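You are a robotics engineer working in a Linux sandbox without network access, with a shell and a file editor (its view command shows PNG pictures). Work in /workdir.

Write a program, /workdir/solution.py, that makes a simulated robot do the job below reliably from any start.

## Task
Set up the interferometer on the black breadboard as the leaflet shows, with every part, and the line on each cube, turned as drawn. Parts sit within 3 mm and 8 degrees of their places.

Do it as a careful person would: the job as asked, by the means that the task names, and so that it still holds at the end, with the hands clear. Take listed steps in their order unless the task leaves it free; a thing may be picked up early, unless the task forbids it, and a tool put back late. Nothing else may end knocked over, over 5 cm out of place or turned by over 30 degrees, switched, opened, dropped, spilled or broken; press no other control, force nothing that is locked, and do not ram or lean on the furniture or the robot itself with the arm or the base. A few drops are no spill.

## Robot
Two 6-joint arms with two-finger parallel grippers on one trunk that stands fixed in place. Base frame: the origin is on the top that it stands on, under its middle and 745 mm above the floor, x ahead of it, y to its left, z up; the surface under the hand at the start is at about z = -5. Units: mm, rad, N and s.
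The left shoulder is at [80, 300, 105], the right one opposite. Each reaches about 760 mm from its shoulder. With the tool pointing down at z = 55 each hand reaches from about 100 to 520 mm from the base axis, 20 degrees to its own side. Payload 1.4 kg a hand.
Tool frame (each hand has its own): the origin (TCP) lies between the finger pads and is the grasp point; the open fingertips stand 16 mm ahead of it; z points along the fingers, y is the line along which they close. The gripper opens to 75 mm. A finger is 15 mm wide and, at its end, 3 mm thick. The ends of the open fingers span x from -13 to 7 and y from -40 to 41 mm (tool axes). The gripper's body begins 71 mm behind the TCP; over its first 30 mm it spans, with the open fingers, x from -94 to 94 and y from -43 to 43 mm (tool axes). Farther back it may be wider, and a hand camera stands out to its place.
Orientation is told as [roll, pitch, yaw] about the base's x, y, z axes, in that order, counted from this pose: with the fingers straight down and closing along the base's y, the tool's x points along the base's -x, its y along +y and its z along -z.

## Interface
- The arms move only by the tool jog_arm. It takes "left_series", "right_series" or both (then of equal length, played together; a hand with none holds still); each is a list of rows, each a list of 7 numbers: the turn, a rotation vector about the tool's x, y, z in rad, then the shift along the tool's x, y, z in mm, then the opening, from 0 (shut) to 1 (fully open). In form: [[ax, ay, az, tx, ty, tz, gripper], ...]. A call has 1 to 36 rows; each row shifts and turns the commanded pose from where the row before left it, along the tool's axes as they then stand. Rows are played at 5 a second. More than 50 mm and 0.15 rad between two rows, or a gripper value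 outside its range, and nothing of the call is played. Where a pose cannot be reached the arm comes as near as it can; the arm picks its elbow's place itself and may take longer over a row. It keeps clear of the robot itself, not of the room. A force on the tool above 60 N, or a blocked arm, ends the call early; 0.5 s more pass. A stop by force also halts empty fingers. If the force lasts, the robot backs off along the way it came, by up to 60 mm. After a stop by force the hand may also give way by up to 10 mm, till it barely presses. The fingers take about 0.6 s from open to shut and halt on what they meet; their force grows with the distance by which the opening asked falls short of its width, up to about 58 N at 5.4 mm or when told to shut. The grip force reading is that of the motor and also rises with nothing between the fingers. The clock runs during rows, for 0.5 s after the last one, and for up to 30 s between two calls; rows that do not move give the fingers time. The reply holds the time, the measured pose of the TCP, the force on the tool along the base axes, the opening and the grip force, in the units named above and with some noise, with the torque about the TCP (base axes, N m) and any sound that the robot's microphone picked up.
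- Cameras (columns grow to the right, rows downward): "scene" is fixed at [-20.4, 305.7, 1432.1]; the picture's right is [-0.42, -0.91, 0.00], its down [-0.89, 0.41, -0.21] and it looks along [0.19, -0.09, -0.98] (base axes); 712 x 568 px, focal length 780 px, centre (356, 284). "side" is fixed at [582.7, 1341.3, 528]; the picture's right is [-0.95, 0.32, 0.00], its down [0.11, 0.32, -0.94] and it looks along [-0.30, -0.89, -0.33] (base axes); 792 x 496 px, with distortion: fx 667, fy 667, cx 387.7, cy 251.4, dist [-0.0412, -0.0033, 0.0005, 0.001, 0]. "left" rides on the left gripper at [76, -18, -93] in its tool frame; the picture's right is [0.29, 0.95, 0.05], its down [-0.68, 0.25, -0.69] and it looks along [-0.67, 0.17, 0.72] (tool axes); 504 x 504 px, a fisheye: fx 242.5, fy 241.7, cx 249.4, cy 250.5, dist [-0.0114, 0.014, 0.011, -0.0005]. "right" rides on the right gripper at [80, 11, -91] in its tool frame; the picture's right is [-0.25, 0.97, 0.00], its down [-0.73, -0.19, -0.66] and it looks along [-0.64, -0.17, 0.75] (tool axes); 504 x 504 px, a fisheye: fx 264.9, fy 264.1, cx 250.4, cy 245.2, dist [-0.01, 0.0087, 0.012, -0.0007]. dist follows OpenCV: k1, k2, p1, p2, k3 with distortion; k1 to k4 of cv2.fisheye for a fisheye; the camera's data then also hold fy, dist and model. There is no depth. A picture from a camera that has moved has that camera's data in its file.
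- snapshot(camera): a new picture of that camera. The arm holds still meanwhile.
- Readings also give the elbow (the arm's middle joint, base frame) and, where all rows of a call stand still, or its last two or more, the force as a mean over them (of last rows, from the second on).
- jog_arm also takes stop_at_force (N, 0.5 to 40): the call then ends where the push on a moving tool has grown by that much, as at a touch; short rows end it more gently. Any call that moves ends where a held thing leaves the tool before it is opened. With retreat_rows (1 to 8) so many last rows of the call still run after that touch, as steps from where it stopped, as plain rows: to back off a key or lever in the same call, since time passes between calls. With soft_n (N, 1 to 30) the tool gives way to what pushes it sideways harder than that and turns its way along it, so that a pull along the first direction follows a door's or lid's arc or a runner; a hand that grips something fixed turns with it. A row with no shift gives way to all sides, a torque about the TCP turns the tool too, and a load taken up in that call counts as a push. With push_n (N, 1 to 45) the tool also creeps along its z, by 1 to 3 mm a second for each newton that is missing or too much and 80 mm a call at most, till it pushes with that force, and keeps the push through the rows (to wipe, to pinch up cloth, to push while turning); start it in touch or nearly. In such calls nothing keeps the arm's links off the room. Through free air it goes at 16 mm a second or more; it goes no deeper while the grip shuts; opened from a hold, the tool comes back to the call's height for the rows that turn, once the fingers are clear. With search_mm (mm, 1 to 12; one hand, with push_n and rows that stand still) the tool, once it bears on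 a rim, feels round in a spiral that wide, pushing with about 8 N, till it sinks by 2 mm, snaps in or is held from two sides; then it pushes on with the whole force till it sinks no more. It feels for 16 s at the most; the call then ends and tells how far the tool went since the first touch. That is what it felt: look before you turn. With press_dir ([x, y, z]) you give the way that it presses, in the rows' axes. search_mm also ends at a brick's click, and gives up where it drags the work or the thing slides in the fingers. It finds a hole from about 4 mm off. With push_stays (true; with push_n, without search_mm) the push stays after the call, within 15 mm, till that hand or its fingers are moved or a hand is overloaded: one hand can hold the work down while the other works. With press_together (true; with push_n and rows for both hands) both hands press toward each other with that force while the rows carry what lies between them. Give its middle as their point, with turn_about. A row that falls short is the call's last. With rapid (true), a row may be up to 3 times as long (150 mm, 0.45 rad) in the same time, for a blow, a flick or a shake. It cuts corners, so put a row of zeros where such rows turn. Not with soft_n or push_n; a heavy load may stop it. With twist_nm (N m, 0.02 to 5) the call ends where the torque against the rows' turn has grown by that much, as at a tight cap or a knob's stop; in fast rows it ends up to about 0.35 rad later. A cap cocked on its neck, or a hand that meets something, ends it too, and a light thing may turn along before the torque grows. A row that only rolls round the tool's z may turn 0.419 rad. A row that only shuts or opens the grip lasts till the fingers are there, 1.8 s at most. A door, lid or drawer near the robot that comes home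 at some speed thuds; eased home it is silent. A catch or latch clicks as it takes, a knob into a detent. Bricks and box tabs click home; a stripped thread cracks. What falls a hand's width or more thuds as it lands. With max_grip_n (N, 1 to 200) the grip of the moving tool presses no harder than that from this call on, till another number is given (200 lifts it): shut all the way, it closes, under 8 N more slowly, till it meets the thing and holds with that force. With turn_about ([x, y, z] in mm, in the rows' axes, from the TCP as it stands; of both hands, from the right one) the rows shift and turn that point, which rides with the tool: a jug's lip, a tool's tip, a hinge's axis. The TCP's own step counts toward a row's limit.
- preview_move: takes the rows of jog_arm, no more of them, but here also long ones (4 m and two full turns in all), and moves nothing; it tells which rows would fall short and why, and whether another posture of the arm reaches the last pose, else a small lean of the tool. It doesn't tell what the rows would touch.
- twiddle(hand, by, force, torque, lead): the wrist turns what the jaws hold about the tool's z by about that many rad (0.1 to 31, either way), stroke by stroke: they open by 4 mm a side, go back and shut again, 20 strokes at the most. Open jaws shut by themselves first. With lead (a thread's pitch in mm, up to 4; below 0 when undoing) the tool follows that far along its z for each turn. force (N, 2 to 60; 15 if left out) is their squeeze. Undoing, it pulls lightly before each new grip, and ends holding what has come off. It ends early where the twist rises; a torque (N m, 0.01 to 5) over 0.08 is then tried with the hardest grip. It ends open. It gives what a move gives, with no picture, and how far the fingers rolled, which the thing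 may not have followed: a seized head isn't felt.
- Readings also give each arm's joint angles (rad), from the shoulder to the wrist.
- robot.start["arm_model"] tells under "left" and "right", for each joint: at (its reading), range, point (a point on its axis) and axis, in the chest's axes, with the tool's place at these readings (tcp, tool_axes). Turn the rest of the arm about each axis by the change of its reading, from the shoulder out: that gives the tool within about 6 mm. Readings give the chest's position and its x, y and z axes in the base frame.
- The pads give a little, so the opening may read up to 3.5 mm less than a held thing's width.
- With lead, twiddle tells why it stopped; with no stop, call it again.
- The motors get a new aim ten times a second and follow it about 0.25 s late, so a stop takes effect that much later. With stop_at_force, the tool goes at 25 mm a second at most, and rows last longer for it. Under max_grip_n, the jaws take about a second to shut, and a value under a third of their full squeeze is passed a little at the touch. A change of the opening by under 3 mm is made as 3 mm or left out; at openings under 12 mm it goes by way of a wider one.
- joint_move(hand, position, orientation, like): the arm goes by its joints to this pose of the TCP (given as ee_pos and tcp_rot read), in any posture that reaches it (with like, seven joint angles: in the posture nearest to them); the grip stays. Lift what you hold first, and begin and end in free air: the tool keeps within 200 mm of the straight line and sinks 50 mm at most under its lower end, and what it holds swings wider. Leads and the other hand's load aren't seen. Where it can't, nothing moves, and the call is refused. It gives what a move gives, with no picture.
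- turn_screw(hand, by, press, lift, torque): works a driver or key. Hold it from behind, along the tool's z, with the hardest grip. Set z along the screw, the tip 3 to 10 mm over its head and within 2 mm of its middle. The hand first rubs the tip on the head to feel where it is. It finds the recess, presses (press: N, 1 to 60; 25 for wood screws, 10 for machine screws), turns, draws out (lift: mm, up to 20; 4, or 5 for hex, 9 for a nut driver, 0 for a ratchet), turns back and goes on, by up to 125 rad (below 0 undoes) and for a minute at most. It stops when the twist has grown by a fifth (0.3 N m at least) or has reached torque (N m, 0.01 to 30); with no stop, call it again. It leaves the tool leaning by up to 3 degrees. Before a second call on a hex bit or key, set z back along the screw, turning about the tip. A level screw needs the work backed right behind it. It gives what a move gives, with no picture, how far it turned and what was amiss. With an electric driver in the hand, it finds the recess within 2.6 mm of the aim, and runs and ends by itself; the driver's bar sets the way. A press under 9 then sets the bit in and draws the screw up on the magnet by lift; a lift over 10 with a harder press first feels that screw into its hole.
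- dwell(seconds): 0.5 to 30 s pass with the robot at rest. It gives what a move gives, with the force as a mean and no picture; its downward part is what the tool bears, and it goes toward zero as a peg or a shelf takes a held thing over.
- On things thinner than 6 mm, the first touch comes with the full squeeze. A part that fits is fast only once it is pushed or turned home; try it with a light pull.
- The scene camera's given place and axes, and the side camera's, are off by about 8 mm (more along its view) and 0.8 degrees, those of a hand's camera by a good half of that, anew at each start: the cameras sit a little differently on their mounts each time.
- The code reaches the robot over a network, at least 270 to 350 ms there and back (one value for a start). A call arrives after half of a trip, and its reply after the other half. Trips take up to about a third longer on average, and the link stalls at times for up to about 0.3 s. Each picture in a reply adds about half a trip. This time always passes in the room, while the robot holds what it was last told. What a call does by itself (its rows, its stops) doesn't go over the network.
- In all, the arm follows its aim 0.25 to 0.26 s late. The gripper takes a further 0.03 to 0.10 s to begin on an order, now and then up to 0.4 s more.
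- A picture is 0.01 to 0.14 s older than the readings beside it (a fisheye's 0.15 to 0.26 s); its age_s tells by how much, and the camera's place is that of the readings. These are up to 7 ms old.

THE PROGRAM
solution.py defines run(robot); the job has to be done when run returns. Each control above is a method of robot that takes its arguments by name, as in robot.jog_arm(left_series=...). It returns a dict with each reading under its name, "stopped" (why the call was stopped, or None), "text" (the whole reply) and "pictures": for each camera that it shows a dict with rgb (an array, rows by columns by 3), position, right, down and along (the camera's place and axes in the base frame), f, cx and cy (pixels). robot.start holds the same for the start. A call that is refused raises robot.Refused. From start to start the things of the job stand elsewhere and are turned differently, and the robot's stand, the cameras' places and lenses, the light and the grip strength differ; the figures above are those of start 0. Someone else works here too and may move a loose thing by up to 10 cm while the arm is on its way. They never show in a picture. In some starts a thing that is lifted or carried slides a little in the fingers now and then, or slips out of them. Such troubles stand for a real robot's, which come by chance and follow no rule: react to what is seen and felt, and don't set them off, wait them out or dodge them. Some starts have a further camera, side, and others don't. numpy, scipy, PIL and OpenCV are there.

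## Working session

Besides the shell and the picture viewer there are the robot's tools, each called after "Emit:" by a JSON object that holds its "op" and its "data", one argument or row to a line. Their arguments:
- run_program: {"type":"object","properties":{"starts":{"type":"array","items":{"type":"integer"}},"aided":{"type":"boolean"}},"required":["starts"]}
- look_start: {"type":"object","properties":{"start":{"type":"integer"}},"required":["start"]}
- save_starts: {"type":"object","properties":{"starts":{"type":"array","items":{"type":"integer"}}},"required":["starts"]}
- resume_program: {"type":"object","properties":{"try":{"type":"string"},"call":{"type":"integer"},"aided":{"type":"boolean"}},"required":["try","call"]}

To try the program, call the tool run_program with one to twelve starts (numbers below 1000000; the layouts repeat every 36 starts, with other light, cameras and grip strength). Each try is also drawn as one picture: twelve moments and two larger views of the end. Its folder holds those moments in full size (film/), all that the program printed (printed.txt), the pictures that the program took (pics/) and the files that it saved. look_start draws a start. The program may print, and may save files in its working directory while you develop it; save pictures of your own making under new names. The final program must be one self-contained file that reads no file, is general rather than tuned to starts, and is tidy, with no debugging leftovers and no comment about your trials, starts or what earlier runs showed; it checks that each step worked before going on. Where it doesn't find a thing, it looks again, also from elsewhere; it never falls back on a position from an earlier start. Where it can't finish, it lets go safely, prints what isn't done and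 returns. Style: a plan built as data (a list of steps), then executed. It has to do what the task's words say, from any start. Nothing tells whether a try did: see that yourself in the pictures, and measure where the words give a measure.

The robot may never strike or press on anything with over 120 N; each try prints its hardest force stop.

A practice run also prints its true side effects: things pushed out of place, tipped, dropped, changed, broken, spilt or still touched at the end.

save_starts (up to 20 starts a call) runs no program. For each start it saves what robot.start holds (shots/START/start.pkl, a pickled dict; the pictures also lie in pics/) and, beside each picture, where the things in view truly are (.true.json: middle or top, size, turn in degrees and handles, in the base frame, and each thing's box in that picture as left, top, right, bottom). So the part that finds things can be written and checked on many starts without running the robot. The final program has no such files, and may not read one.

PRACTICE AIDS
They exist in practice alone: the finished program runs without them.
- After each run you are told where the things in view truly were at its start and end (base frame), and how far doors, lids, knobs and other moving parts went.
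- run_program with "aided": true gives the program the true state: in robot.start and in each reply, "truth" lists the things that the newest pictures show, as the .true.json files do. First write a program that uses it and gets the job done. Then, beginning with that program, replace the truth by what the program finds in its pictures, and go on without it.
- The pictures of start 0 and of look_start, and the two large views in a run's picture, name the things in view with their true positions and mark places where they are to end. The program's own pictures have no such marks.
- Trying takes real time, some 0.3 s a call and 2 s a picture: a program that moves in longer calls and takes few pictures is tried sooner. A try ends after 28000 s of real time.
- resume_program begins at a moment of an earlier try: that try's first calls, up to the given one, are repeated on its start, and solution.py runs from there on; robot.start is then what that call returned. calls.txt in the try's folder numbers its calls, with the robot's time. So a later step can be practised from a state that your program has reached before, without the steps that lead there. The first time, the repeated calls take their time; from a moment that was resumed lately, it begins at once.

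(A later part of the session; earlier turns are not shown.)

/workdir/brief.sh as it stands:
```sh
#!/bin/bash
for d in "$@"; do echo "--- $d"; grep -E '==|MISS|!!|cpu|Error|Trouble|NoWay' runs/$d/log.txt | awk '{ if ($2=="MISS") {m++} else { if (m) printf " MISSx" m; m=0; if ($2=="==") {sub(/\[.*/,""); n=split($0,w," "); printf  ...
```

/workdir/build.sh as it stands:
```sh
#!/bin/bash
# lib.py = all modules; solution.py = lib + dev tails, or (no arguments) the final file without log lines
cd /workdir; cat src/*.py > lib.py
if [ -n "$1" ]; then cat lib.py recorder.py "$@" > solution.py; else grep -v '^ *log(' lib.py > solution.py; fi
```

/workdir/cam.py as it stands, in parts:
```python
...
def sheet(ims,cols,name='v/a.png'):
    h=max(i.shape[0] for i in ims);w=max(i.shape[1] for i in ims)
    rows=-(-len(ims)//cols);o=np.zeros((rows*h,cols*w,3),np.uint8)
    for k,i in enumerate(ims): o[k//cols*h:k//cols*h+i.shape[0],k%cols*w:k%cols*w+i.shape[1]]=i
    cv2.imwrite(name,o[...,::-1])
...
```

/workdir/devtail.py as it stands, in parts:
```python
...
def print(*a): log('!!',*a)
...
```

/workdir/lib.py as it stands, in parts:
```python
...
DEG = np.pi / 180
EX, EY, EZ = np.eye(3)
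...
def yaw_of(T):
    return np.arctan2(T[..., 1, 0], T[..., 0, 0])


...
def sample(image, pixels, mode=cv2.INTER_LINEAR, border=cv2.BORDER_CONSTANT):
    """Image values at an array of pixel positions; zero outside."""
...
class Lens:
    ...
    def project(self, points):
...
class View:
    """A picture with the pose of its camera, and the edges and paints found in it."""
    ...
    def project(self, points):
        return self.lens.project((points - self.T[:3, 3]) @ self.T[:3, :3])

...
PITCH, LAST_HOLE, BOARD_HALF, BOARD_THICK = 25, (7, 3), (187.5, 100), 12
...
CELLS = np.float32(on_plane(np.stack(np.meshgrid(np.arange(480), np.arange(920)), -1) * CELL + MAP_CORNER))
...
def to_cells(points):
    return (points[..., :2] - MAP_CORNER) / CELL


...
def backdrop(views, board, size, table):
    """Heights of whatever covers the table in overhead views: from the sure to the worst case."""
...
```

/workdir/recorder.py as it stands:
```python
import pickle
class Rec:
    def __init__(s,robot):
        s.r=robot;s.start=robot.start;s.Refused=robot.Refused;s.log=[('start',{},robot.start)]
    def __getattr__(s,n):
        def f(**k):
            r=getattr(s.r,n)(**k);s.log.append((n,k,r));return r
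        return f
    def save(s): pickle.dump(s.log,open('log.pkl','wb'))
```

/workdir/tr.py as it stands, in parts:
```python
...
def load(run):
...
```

```bash
cd /workdir && cat >> ends.txt <<'E'
1410 266 346 51 -95 261 288 52 -5 255 229 40 176 327 103 40 85 339 222 52 -50 242 109 52 129 332 162 39 168 321 43 55 175 385 97 50 -94 256 228 77 86 328 103 77 85 333 161 79 168
1498 246 299 48 -86 248 242 50 3 338 71 38 -88 251 184 38 92 334 190 50 -41 255 65 50 140 335 129 37 1 341 13 52 -178 396 74 48 -86 252 184 74 -88 339 70 74 -88 336 130 77 1
1528 221 80 58 -96 214 20 60 -6 207 -41 47 83 278 -173 47 -99 190 -165 60 127 294 -49 60 -51 285 -112 46 174 271 -235 63 173 337 -180 58 -98 277 -173 85 81 207 -41 85 83 286 -113 88 174
E
python3 judge.py | tail -3; cat src/j_route.py src/g_room.py
```

```text
1410 scale 0.950 max xy 1.1 mm max z 0.7 mm max turn 6.6 deg [ 0  0  1  0  0 -1 -7  0  1  1  0 -7]
1498 scale 0.934 max xy 1.2 mm max z 0.5 mm max turn 2.2 deg [ 1  0 -1 -1  1  2 -2 -1  1 -1 -1 -2]
1528 scale 0.984 max xy 1.3 mm max z 0.7 mm max turn 2.3 deg [ 1  1  0 -2 -1  1  1  0 -1 -2  0  1]
# ---------------------------------------------------------------- choosing grips and ways

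# The gaps from an open finger to a standing part, to a fallen one, and to what a flat part lies on.
FINGER_GAP, TIGHT_GAP, SKIM = 8, 4.5, 0.8
# How high a part is lifted, and how high it waits over a berth's rim.
LIFT, HOVER = 42, 14
# A place to put a part: its pose there, how deep it sinks in, and the price of all that must follow.
Berth = namedtuple("Berth", "pose depth price")
# An arm with its tool's pose in a part's frame, the part's width there, the opening, and the whole way's price.
Grip = namedtuple("Grip", "arm tool width opening price")


def pinches_of(part):
    """The ways to pinch a part; one that has fallen may also be taken by its post, or else by its top and bottom."""
    shape = part.kind.shape
    if not part.fallen:
        return part.kind.pinches
    if not part.has_post:
        return part.kind.pinches + [Pinch(EZ, shape.high[2], shape.middle, 2)]
    level = np.cross(EZ, part.pose[2, :3])
    axes = [unit(level)] if norm(level) > 0.3 else [EX, EY]
    return part.kind.pinches + [Pinch(axis, 2 * POST_RADIUS, z * EZ, 9 - z / 9) for axis in axes for z in (9, 22, 36)]


def rough_pinches(part):
    """Pinches from all sides, in which a fallen part turns as it will."""
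    skin, pinches = part.kind.shape.skin, []
    pieces = [skin[skin[:, 2] > 46], skin[np.abs(skin[:, 2] - 22) < 10]] if part.has_post else [skin]
    for piece in pieces:
        for axis in spin(EZ, np.arange(0, 180, 20) * DEG)[:, :3, 0] @ part.pose[:3, :3]:
            pinches.append(Pinch(axis, 4 * (np.ptp(piece @ axis) // 4 + 2), (piece.min(0) + piece.max(0)) / 2, 0))
    return pinches


def grips_of(part, size, pinches):
    """Tool poses in a part's frame, each with the part's width there, the opening to come with, and a price."""
    shape, columns = part.kind.shape, []
    floor = apply(part.pose, size * np.vstack(shape.outlines))[:, 2].min()
    leans = range(-180, 180, 6) if part.fallen else range(-90, 91, 6)
    flip, lean, back = (grid((0, 180), leans, (2, 8, 13)) * (DEG, DEG, 1)).T
    for pinch in pinches:
        width = size * pinch.width
        opening = min(width + 2 * (TIGHT_GAP if part.fallen else FINGER_GAP), FULL_OPENING)
        across = pose(Rotation.align_vectors(pinch.axis, EY)[0].as_rotvec(), size * np.array(pinch.centre))
        tools = across @ spin(EZ, flip) @ POINT_DOWN @ spin(EY, lean) @ shift(z=-back)
        lowest = apply(part.pose @ tools, finger_points(opening + 6))[..., 2].min(1)
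        rise = np.clip(floor + SKIM - lowest, 0, 9) * (lean_of(part.pose @ tools) > 120 * DEG)
        tools = pose(at=np.outer(rise, part.pose[2, :3])) @ tools
        prices = pinch.price + np.minimum((lean + 0.2) ** 2 + 3 * np.maximum(lean, 0), 4) + (back / 8) ** 5 + rise / 2
        free = shape.distance(apply(tools, finger_points(width + 3)) / size).min(1) > 0
        columns.append((tools[free], np.full(free.sum(), width), np.full(free.sum(), opening), prices[free]))
    return [np.concatenate(column) for column in zip(*columns)]


def reach_prices(arm, room, berths, tools, openings):
    """For each berth and grip: the price of having the opened hand there and lifting it, or infinity."""
    poses, depths, _ = (np.array(column) for column in zip(*berths))
    prices = np.full((len(poses), len(tools)), np.inf)
    for opening in np.unique(openings):
        hand = hand_points(opening, arm.model.mount)
        over_table = [poses[:, 2, :3] @ apply(tools, corner).T + poses[:, 2, 3:] > room.table
                      for corner in hand[ConvexHull(hand).vertices]]
        pairs = np.argwhere(np.all(over_table, 0) & (openings == opening))
        for i, j in (pairs[n:n + 3000].T for n in range(0, len(pairs), 3000)):
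            T = poses[i] @ tools[j]
            q = arm.model.angles(T)
            spare = np.minimum(joint_room(q), joint_room(arm.model.angles(shift(z=depths[i] + HOVER) @ T)))
            fit = spare > 0.008
            if fit.any():
                prices[i[fit], j[fit]] = arm.risk(room, q[fit], hand) + 0.1 / spare[fit]
    return np.where(prices < Room.BLOCKED, prices, np.inf)


def present_berth(bench, part):
    """Where a part is now; out of a stand or a holder, its whole lift has to be straight."""
    sunk = not part.fallen and (part.kind.name in STAND_FLOORS or bench.holder_gap(part) < 10)
    return Berth(part.pose, sunk * (LIFT - HOVER), 0)


def taking_price(bench, part):
    """The price of the easiest grip on a part, within bounds."""
    tools, _, openings, prices = grips_of(part, bench.size, pinches_of(part))
    room, here = bench.room(without=part), [present_berth(bench, part)]
    return min(np.min(prices + reach_prices(arm, room, here, tools, openings), initial=60) for arm in bench.arms)


class Route:
    """The cheapest ways of a part to one of some seats: straight, or by berths where it is gripped anew.

    A fallen part that has no such way is to be taken anyhow and laid down in the open.
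    """

    def __init__(self, bench, part, seats):
        self.bench, self.part, self.seats = bench, part, seats
        self.arms, self.room = bench.arms, bench.room(without=part)
        self.use(pinches_of(part))
        self.weigh(self.seats)
        if np.min(self.taking + self.held) > np.min(self.taking + self.prices) + 5:
            self.allow_detours()
        self.anyhow = part.fallen and np.min(self.taking + self.held) > 120
        if self.anyhow:
            self.use(rough_pinches(part))
            shape, upside_down = part.kind.shape, lean_of(part.pose) >= 150 * DEG
            berths = self.lying_berths(np.array([*shape.lying_poses, *(shape.tipping_poses if upside_down else [])]), 3)
            self.seats = [berth._replace(price=0) for berth in berths if lean_of(berth.pose) < 150 * DEG]
            self.weigh(self.seats + [berth for berth in berths if lean_of(berth.pose) >= 150 * DEG])

    def use(self, pinches):
        """Price the taking of the part by each arm and grip; one that has failed before costs more."""
        self.tools, self.widths, self.openings, self.prices = grips_of(self.part, self.bench.size, pinches)
        self.taking = self.reach([present_berth(self.bench, self.part)])[:, 0]
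        for T in self.bench.failed_grips:
            gaps = nudge_of(inv(T) @ self.part.pose @ self.tools) / np.repeat([0.5, 30], 3)
            self.taking += 25 * ramp(norm(gaps, axis=1), 1, 0)

    def lying_berths(self, poses, count):
        places = [berth for berth in self.bench.free_berths(self.part, self.room) if not berth.depth][:count]
        return [Berth(berth.pose @ shift(z=1) @ turn, 0, berth.price + 4)
                for turn in lying_turns(poses, self.bench.size, 30) for berth in places]

    def allow_detours(self):
        free = self.bench.free_berths(self.part, self.room)
        berths = [berth._replace(pose=berth.pose @ turn)
                  for turn in standing_turns(self.part.kind, 30) for berth in free]
        if self.part.fallen:
            berths += self.lying_berths(self.part.kind.shape.lying_poses, 12)
        self.weigh(self.seats + berths)

    def reach(self, berths):
        return np.array([reach_prices(arm, self.room, berths, self.tools, self.openings) for arm in self.arms])

    def weigh(self, berths):
        """Price the rest of the way from each of these berths, and from each arm's hold by each grip."""
        prices, reach = np.array([berth.price for berth in berths]), self.reach(berths)
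        self.berths, self.onward = berths, np.where(prices > 0, np.inf, 0)
        for _ in range(5):
            self.held = self.prices + np.min(reach + self.onward[:, None], 1)
            self.onward = np.where(prices > 0, prices + np.min(reach + self.held[:, None], (0, 2)), 0)

    def best_grips(self):
        """The grips for the part where it is now: the cheapest first, and no two nearly alike."""
        prices, grips = self.taking + self.held, []
        while prices.min() < np.inf:
            arm, best = np.unravel_index(prices.argmin(), prices.shape)
            grips.append(Grip(self.arms[arm], self.tools[best], self.widths[best], self.openings[best], prices.min()))
            prices[arm, max(best - 8, 0):best + 9] = np.inf
        return grips

    def best_berths(self, grip, tool):
        """The berths for the part, the cheapest first, when a grip has come out with the tool at this pose."""
        reach = reach_prices(grip.arm, self.room, self.berths, np.array([grip.tool, tool]), grip.opening)
        prices = np.minimum(self.onward, 500) + reach.min(1)
        return [self.berths[i] for i in np.argsort(prices) if prices[i] < np.inf]


# ---------------------------------------------------------------- obstacles

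CELL, MAP_CORNER = 2.5, np.array([-300.0, -1100.0])
CELLS = np.float32(on_plane(np.stack(np.meshgrid(np.arange(480), np.arange(920)), -1) * CELL + MAP_CORNER))
PART_HEIGHT, CLUTTER_HEIGHT, HIGH_CLUTTER_HEIGHT, BULKY_HEIGHT = 108, 30, 55, 145
LEAFLET_DEPTH, LEAFLET_SLOPE = 200, 1.42
# Whatever stands this far beside and behind the board's middle may be another kit's leaflet.
FAR_CORNER = (485, 205)
# The camera mast and the arms' feet: x, y, radius and height.
ROBOT_PILLARS = [(0, 0, 55, 48), (0, 0, 32, 110), (0, 0, 25, 900), (60, 300, 48, 150), (60, -300, 48, 150)]


def to_cells(points):
    return (points[..., :2] - MAP_CORNER) / CELL


def disc(radius):
    return cv2.getStructuringElement(cv2.MORPH_ELLIPSE, (2 * int(round(radius / CELL)) + 1,) * 2)


def raise_to(heights, outline, height):
    """Raise the cells under the outline's convex hull to at least this height."""
    corners = cv2.convexHull(np.int32(to_cells(outline).round().clip(0, np.array(heights.shape[::-1]) - 1)))
    x, y, w, h = cv2.boundingRect(corners)
    patch = cv2.fillConvexPoly(np.zeros((h, w), np.float32), corners - (x, y), float(height))
    np.maximum(heights[y:y + h, x:x + w], patch, out=heights[y:y + h, x:x + w])


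def leaflet_heights(mask):
    """The leaflets, as ramps that rise from the straight near edges of wide patches in the mask."""
    heights = np.zeros(mask.shape, np.float32)
    wide = cv2.morphologyEx(np.uint8(mask), cv2.MORPH_OPEN, disc(50))
    near_edge = np.uint8(wide > np.roll(wide, 2, axis=1))
    segments = cv2.HoughLinesP(near_edge, 1, 0.25 * DEG, 40, minLineLength=100 / CELL, maxLineGap=60 / CELL)
    for ends in [] if segments is None else segments.reshape(-1, 2, 2) * CELL + MAP_CORNER:
        x, y = ends[1] - ends[0]
        edge = upright(on_plane(ends.mean(0)), wrap(np.arctan2(-x, y), np.pi))
        if abs(yaw_of(edge)) < 35 * DEG:
            length = np.hypot(x, y) / 2
            left, right = (length + sample(np.float32(mask), to_cells(apply(edge, grid(
                [10], side * (length + np.arange(70)), [0])))).sum() for side in (1, -1))
            depth, along, _ = np.moveaxis(apply(inv(edge), CELLS), -1, 0)
            inside = (depth < LEAFLET_DEPTH) & (along > -right) & (along < left)
            heights = np.maximum(heights, inside * LEAFLET_SLOPE * depth)
    return heights


def backdrop(views, board, size, table):
    """Heights of whatever covers the table in overhead views: from the sure to the worst case."""
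    pixels = [view.project(CELLS + EZ * table) for view in views]
    seen = np.any([sample(view.valid, at) > 0.5 for view, at in zip(views, pixels)], 0)
    covered = np.all([sample(view.bare_table, at) < 0.5 for view, at in zip(views, pixels)], 0)
    on_board = apply(inv(board), CELLS)[..., :2] / size
    covered &= np.any(np.abs(on_board) > np.add(BOARD_HALF, 8), -1)
    sure = leaflet_heights(covered & seen & (on_board[..., 1] > 130))
    far_corners = covered & (np.abs(size * on_board[..., 0]) > FAR_CORNER[0])
    sure[far_corners] = np.clip(LEAFLET_SLOPE * (size * on_board[far_corners, 1] - FAR_CORNER[1]), 0, 300)
    sure[np.all(np.abs(on_board) < BOARD_HALF, -1)] = BOARD_THICK * size
    for x, y, radius, height in ROBOT_PILLARS:
        sure[norm(CELLS - np.float32([x, y, 0]), axis=-1) < radius] = height
    bulky = cv2.morphologyEx(np.uint8(covered), cv2.MORPH_OPEN, disc(21)) & (np.abs(on_board[..., 0]) > 440)
    likely = np.maximum(sure, CLUTTER_HEIGHT * covered)
    worst = np.max([sure, HIGH_CLUTTER_HEIGHT * covered, BULKY_HEIGHT * bulky], 0)
    solid = np.maximum(sure, seen * np.maximum(CLUTTER_HEIGHT * covered, BULKY_HEIGHT * bulky) - 6)
    return [np.float32(heights) for heights in (sure, likely, worst, worst, solid)]


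def sight(eyes, points):
    """From 0 to 1, how good each line of sight is: steep enough, and clear of the robot's pillars."""
    rays = points - eyes
    quality = ramp(-unit(rays)[..., 2], 0.15, 0.6)
    for *place, radius, height in ROBOT_PILLARS:
        share = np.sum((np.float32(place) - eyes[..., :2]) * rays[..., :2], -1) / (np.sum(rays[..., :2] ** 2, -1) + 1)
        nearest = eyes + np.clip(share, 0, 1)[..., None] * rays
        beside = norm(nearest[..., :2] - place, axis=-1) > radius + 8
        quality = quality * (beside | (nearest[..., 2] > min(height, 500)))
    return quality


class Room:
    """Height maps of the obstacles, widened by growing margins."""

    MARGINS = (2.5, 5, 10, 22, 0)
    HEADROOMS = (0, 3, 6, 13, 0)
    PRICES = (1000, 4, 1, 0.25, 12)
    BLOCKED = 1000

    def __init__(self, table, backdrop, outlines=()):
        self.table = table
        things = np.zeros(CELLS.shape[:2], np.float32)
        for outline in outlines:
            raise_to(things, outline, outline[:, 2].max() - table + 1)
        widened = np.dstack([cv2.dilate(np.maximum(heights, things), disc(margin))
                             for heights, margin in zip(backdrop, self.MARGINS)])
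        self.maps = widened + np.float32(self.HEADROOMS) * ((widened > 1.2 * BOARD_THICK) | (np.array(self.PRICES) < 2))

    def risk(self, points):
        """The price of nearness for each set of points; BLOCKED or more if they would touch."""
        heights = sample(self.maps, to_cells(points), cv2.INTER_NEAREST)
        return np.sqrt(np.sum(points[..., 2:] - self.table < heights, -2)) @ self.PRICES
```

View /workdir/runs/047_start1447/film.png

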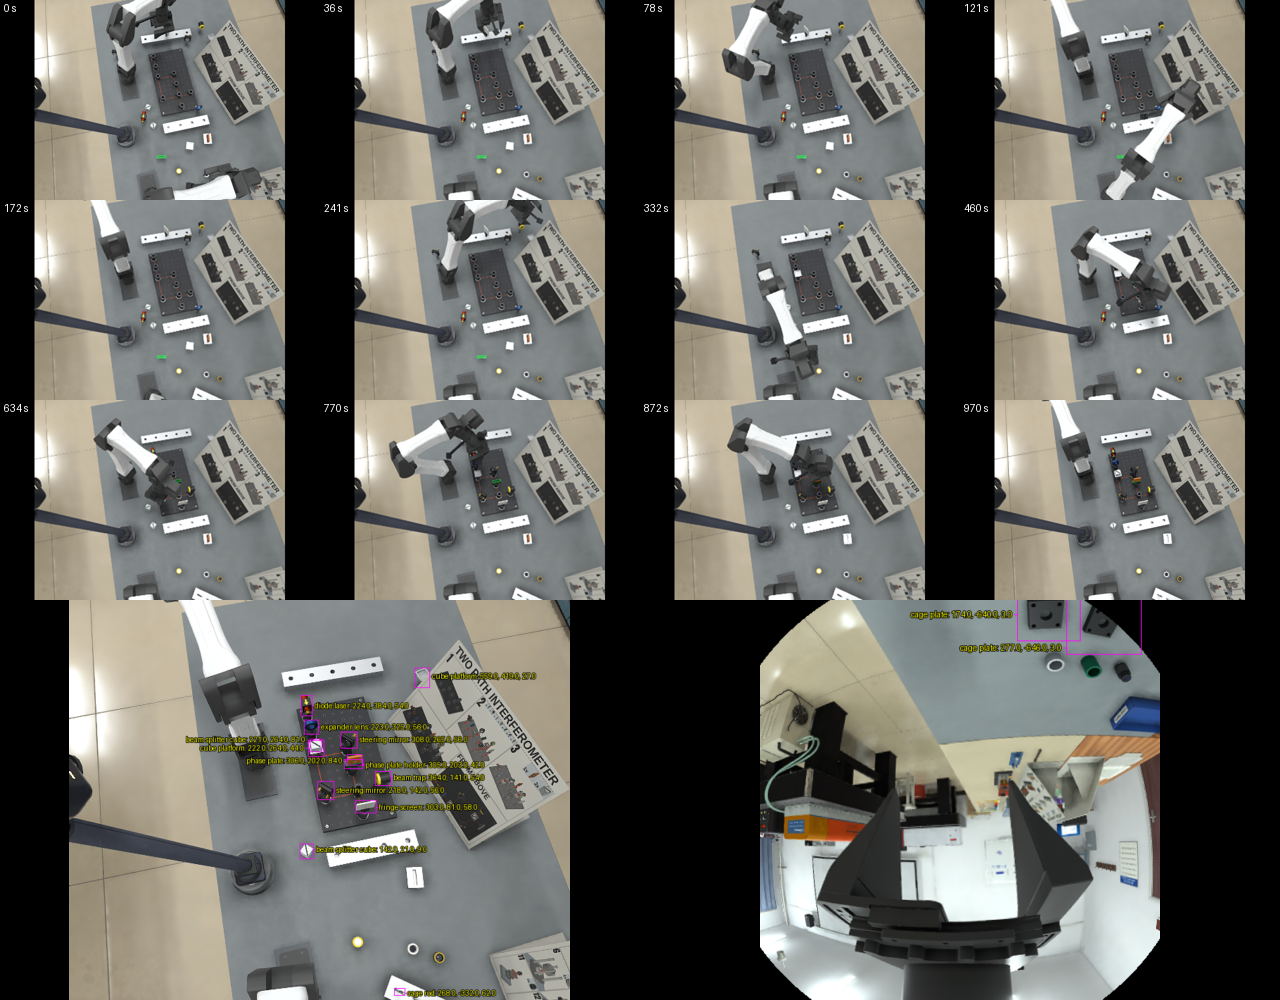

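```bash
cd /workdir && ./build.sh devtail.py && cat dev.py && ls runs | grep -E 'start(7|43|79|115|151|187|223|259|295|331|367|403|439|475|511|547|583|619|655|691|727|763|799|835|871|907|943|979|1015|1051|1087|1123)$'; cat runs/041_start835/printed.txt
```

```text
from lib import *
import cam,tab,pickle,time
np.set_printoptions(precision=2,suppress=True,linewidth=190)
def rpose(r,h): return pose(Rotation.from_euler('xyz',r[h+'_tcp_rot']).as_rotvec(),r[h+'_ee_pos'])@POINT_DOWN
FOOT={'left':[60,300,105],'right':[60,-300,105]}
def mk(run):
    st=pickle.load(open(f'runs/{run}/log.pkl','rb'))[0][2]
    return {h:ArmModel(FOOT[h],inv(rpose(st,h))@camera_pose(st['pictures'][h])) for h in FOOT}
def picq(M,p): return backward(inv(pose(at=FOOT[p['name']]))@camera_pose(p)@inv(M[p['name']].given_mount))
NAME={'diode laser':'laser','expander lens':'lens','steering mirror':'mirror','beam trap':'trap','cube platform':'platform','phase plate holder':'plate holder','fringe screen':'screen','beam splitter cube':'cube','phase plate':'plate'}
def wviews(st):
    V,B,s,E,MT=pickle.load(open(f'w{st}.pkl','rb'))
    return [View(p,T,[apply(inv(MT[p['name']]),h) for h in hand_hulls(75)] if p['name']!='scene' else ()) for p,T in V],B,s
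def overlay(v,shape,s,T,n=300,w=None,txt='',others=()):
    c=apply(T,shape.middle*s);w=w or 2.3*shape.radius
    z=unit(c-v.T[:3,3]);x=unit(np.cross(z,EZ));y=np.cross(z,x);g=(np.arange(n)-n/2+.5)*w/n
    im=sample(v.rgb,v.project(c+g[None,:,None]*x+g[:,None,None]*y),cv2.INTER_CUBIC).copy()
    for (sh,TT),col in zip([(shape,T),*others],[(255,0,255),(0,255,255),(255,255,0)]*9):
      P=visible_features(sh,s,TT,v)[0];P=P[v.shows(P)]-v.T[:3,3];P=P/(P@z)[:,None]*norm(c-v.T[:3,3])
      for p in P: cv2.circle(im,(int((p@x*n/w+n/2-.5)*8),int((p@y*n/w+n/2-.5)*8)),7,col,-1,cv2.LINE_AA,3)
    return cam.label(im,txt)
class Still:
    Refused=Exception
    def __init__(s,st): s.start=pickle.load(open(f'shots/{st}/start.pkl','rb'))
    def snapshot(s,camera): return s.start
class Replay:
    class Refused(Exception): pass
    def __init__(s,run):
        s.log=pickle.load(open(f'/workdir/runs/{run}/log.pkl','rb'));s.start=s.log[0][2];s.i=0
    def __getattr__(s,n):
        if n.startswith('__'): raise AttributeError(n)
        def f(**k):
            s.i+=1;m,kk,r=s.log[s.i];assert m==n,(s.i,m,n);return r
        return f
class Fake:
    """kinematic stand-in: no friction, pictures of the start"""
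    Refused=Exception
    def __init__(s,st):
        s.start=pickle.load(open(f'shots/{st}/start.pkl','rb'));s.T={h:rpose(s.start,h) for h in FOOT};s.n=0;s.rows=0
    def snapshot(s,camera): return s.start
    def jog_arm(s,**k):
        r={'stopped':None,'text':''};s.n+=1
        for h in FOOT:
            for row in k.get(h+'_series',[]):
                assert norm(row[:3])<=.15 and norm(row[3:6])<=50;s.T[h]=s.T[h]@nudge(np.array(row[:6]));r[h+'_opening']=row[6]*75.5;s.rows+=1
            T=s.T[h];q=backward(inv(pose(at=FOOT[h]))@T);g=1 if h=='left' else -1
            r[h+'_ee_pos']=T[:3,3];r[h+'_tcp_rot']=Rotation.from_matrix((T@POINT_DOWN)[:3,:3]).as_euler('xyz');r[h+'_joint angles']=[-g*q[0],q[1],0,q[2]+np.pi/2,q[3],g*q[4]+np.pi/2,-g*q[5]]
        return r
009_start7
016_start7
020_start7
041_start835
All parts are seated as drawn.
```

Emit:
{"op": "run_program", "data": {
  "starts": [1447,1410]
}}

```text
start 1447: the program ran to its end; ended at 1208 s after 628 calls; force stops 0; side effects: none; picture: runs/048_start1447/film.png
truly, at the start (base frame, mm): diode laser middle [105.0, 60.0, 38.0], turned -110.0 degrees; expander lens middle [377.0, 42.0, 39.0], turned -158.0 degrees; cube platform middle [559.0, 419.0, 27.0], turned 102.0 degrees; cube platform middle [286.0, -121.0, 27.0], turned 159.0 degrees; steering mirror middle [428.0, 441.0, 39.0], turned -23.0 degrees; steering mirror middle [32.0, 442.0, 39.0], turned -28.0 degrees; phase plate holder middle [147.0, -139.0, 26.0], turned -11.0 degrees; fringe screen middle [325.0, 508.0, 46.0], turned -68.0 degrees; beam trap middle [523.0, 503.0, 38.0], turned 0.0 degrees; beam splitter cube middle [142.0, 21.0, 9.0], turned -136.0 degrees; beam splitter cube middle [136.0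, 119.0, 9.0], turned 147.0 degrees; phase plate middle [386.0, -103.0, 24.0], turned 79.0 degrees; cage rod middle [268.0, -332.0, 62.0], turned -127.0 degrees; cage rod middle [303.0, -358.0, 62.0], turned -127.0 degrees; cage rod middle [338.0, -384.0, 62.0], turned -127.0 degrees; target cell middle [332.0, -259.0, 6.0], turned -111.0 degrees
truly, at the end (base frame, mm): diode laser middle [224.0, 385.0, 54.0], turned -91.0 degrees; expander lens middle [223.0, 325.0, 56.0], turned 178.0 degrees; cube platform middle [559.0, 419.0, 27.0], turned 102.0 degrees; cube platform middle [221.0, 264.0, 44.0], turned 179.0 degrees; steering mirror middle [217.0, 142.0, 56.0], turned 134.0 degrees; steering mirror middle [308.0, 265.0, 56.0], turned -45.0 degrees; phase plate holder middle [305.0, 202.0, 42.0], turned -3.0 degrees; fringe screen middle [303.0, 81.0, 58.0], turned 179.0 degrees; beam trap middle [364.0, 141.0, 54.0], turned -90.0 degrees; beam splitter cube middle [142.0, 21.0, 9.0], turned -136.0 degrees; beam splitter cube middle [221.0, 264.0, 81.0], turned -91.0 degrees; phase plate middle [306.0, 202.0, 84.0], turned 177.0 degrees; cage plate middle [174.0, -640.0, 3.0], turned -85.0 degrees; cage plate middle [277.0, -646.0, 3.0], turned -95.0 degrees; cage base middle [290.0, -494.0, 8.0], turned -40.0 degrees; cage rod middle [268.0, -332.0, 62.0], turned -127.0 degrees
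628 !! Not done: the platform at (100, 12.5), the cube at (100, 12.5). 628 cpu 177.46 MB 694.40

start 1410: the program ran to its end; ended at 1331 s after 642 calls; force stops 0; side effects: none; picture: runs/048_start1410/film.png
truly, at the start (base frame, mm): diode laser middle [207.0, 20.0, 35.0], turned 30.0 degrees; expander lens middle [169.0, 347.0, 36.0], turned 43.0 degrees; cube platform middle [477.0, 114.0, 24.0], turned 167.0 degrees; cube platform middle [474.0, -17.0, 24.0], turned 24.0 degrees; steering mirror middle [584.0, 410.0, 36.0], turned 78.0 degrees; steering mirror middle [150.0, 116.0, 36.0], turned -104.0 degrees; phase plate holder middle [355.0, 567.0, 23.0], turned -55.0 degrees; fringe screen middle [403.0, 447.0, 43.0], turned 153.0 degrees; beam trap middle [421.0, 383.0, 34.0], turned 100.0 degrees; beam splitter cube middle [522.0, -116.0, 6.0], turned -11.0 degrees; beam splitter cube middle [140.0, -116.0, 6.0], turned 44.0 degrees; phase plate middle [291.0, -174.0, 21.0], turned 69.0 degrees; objective cell middle [415.0, -303.0, 3.0], turned -40.0 degrees; target cell middle [312.0, -332.0, 3.0], turned -85.0 degrees; cage rod middle [331.0, -428.0, 60.0], turned -103.0 degrees; cage rod middle [288.0, -417.0, 60.0], turned -103.0 degrees
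truly, at the end (base frame, mm): diode laser middle [266.0, 346.0, 51.0], turned -95.0 degrees; expander lens middle [260.0, 288.0, 52.0], turned -7.0 degrees; cube platform middle [255.0, 229.0, 40.0], turned 85.0 degrees; cube platform middle [327.0, 103.0, 40.0], turned 85.0 degrees; steering mirror middle [340.0, 223.0, 52.0], turned -51.0 degrees; steering mirror middle [242.0, 109.0, 52.0], turned 129.0 degrees; phase plate holder middle [332.0, 162.0, 39.0], turned 174.0 degrees; fringe screen middle [321.0, 44.0, 55.0], turned 175.0 degrees; beam trap middle [384.0, 97.0, 50.0], turned -95.0 degrees; beam splitter cube middle [254.0, 228.0, 77.0], turned 84.0 degrees; beam splitter cube middle [327.0, 103.0, 77.0], turned 85.0 degrees; phase plate middle [332.0, 162.0, 79.0], turned 174.0 degrees; cage plate middle [171.0, -681.0, 0.0], turned -91.0 degrees; cage rod middle [204.0, -397.0, 60.0], turned -103.0 degrees; cage rod middle [246.0, -407.0, 60.0], turned -103.0 degrees; cage rod middle [288.0, -417.0, 60.0], turned -103.0 degrees
642 !! All parts are seated as drawn. 642 cpu 179.97 MB 784.00
```

```bash
cd /workdir && ./brief.sh 048_start1447 048_start1410; cat > t92.py <<'E'
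from tr import *
import sys,glob
# cache the overviews of all dev runs
out={}
for f in sorted(glob.glob('runs/0*/dump.pkl')):
    run=f.split('/')[1]
    try: L=pickle.load(open(f'runs/{run}/log.pkl','rb'));D=pickle.load(open(f,'rb'))
    except Exception: continue
    sc=[r['pictures']['scene'] for n,k,r in L if (n=='snapshot' and k['camera']=='scene') or n=='start']
    if 'scene' not in D: continue
    pickle.dump(dict(sc=sc,board=D['board'],size=D['size'],scene=D['scene'],errors=D['errors'],parts=D['parts'],start=L[0][2]),open(f'b/ov_{run}.pkl','wb'))
E
python3 t92.py; ls b/ov_* | wc -l
cat > t93.py <<'E'
from tr import *
import sys
O=pickle.load(open(f'b/ov_{sys.argv[1]}.pkl','rb'))
V=[View(p,O['scene']) for p in O['sc']];B,s=O['board'],O['size'];table=B[2,3]-BOARD_THICK*s
ims=[]
c=to_cells(np.array([float(sys.argv[2]),float(sys.argv[3])])).astype(int);sl=np.s_[c[1]-80:c[1]+80,c[0]-80:c[0]+80]
for v in (V[1],V[-1]):
    bd=backdrop([V[0],v],B,s,table)
    top=sample(v.rgb,v.project(CELLS+EZ*table))
    for im in (top,cv2.applyColorMap(np.uint8(np.clip(bd[0],0,255)),cv2.COLORMAP_JET),cv2.applyColorMap(np.uint8(np.clip(bd[1],0,255)),cv2.COLORMAP_JET)):
        im=cv2.resize(im[sl],None,fx=3,fy=3,interpolation=cv2.INTER_NEAREST);cv2.circle(im,(240,240),5,(255,0,255),1);ims.append(im)
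cam.sheet(ims,3)
print([(n,T[:3,3]) for n,T in O['parts'] if n=='platform'],B[:3,3],yaw_of(B)/DEG,s,O['scene'][:3,3])
E
python3 t93.py 048_start1447 559 419; grep -n "def sheet" -A8 cam.py
```

```text
--- 048_start1447
 | 154 platform l 3.44/-24 MISSx1
184 !! Setback: no hand can get at the part.
 | 184 plate-h l 2.28/-18 MISSx1 | 213 trap l 2.30/-36 | 235 screen l 1.39/-18 MISSx3 | 279 lens l 2.24/-6 MISSx2
312 !! Setback: the lens isn't where it was expected.
 | 357 lens l 42.00/-60 | 375 lens l 1.15/-6 MISSx5 | 436 laser l 4.03/0 | 457 mirror l 1.12/-6 MISSx1 | 484 mirror l 4.04/0
506 !! Setback: no hand can get at the part.
533 !! Setback: no hand can get at the part.
 | 548 plate l 5.35/-30 MISSx2 | 587 cube l 5.67/-6
628 !! Not done: the platform at (100, 12.5), the cube at (100, 12.5).
628 cpu 177.46 MB 694.40
--- 048_start1410
 | 161 platform l 3.06/-36 | 184 platform r 6.39/-30 MISSx1 | 228 plate-h l 5.08/-12 | 253 trap l 4.03/-24 | 275 screen l 1.48/-30 | 297 lens l 4.65/6 MISSx7 | 379 laser l 0.73/-6 | 404 mirror l 0.77/-6 | 426 mirror l 7.16/-36 | 445 mirror l 1.28/-6 | 468 plate l 4.37/-30 | 494 cube l 9.63/-12 | 518 cube r 14.80/-36
526 !! Setback: the cube isn't where it was expected.
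 | 589 cube r 10.12/-12 | 608 cube l 5.52/0
642 !! All parts are seated as drawn.
642 cpu 179.97 MB 784.00
70
[('platform', array([228.84, 261.21,  13.83])), ('platform', array([568.69, 409.88,  -2.81]))] [300.93 234.33  10.03] -91.96934390196459 0.9693655683474791 [ 127.   -218.6  1082.01]
27:def sheet(ims,cols,name='v/a.png'):
28-    h=max(i.shape[0] for i in ims);w=max(i.shape[1] for i in ims)
29-    rows=-(-len(ims)//cols);o=np.zeros((rows*h,cols*w,3),np.uint8)
30-    for k,i in enumerate(ims): o[k//cols*h:k//cols*h+i.shape[0],k%cols*w:k%cols*w+i.shape[1]]=i
31-    cv2.imwrite(name,o[...,::-1])
32-def label(im,t):
33-    im=np.ascontiguousarray(im);cv2.putText(im,str(t),(3,14),0,.45,(255,255,0),1,cv2.LINE_AA);return im
34-def views(run):
35-    out=[];last=None
```

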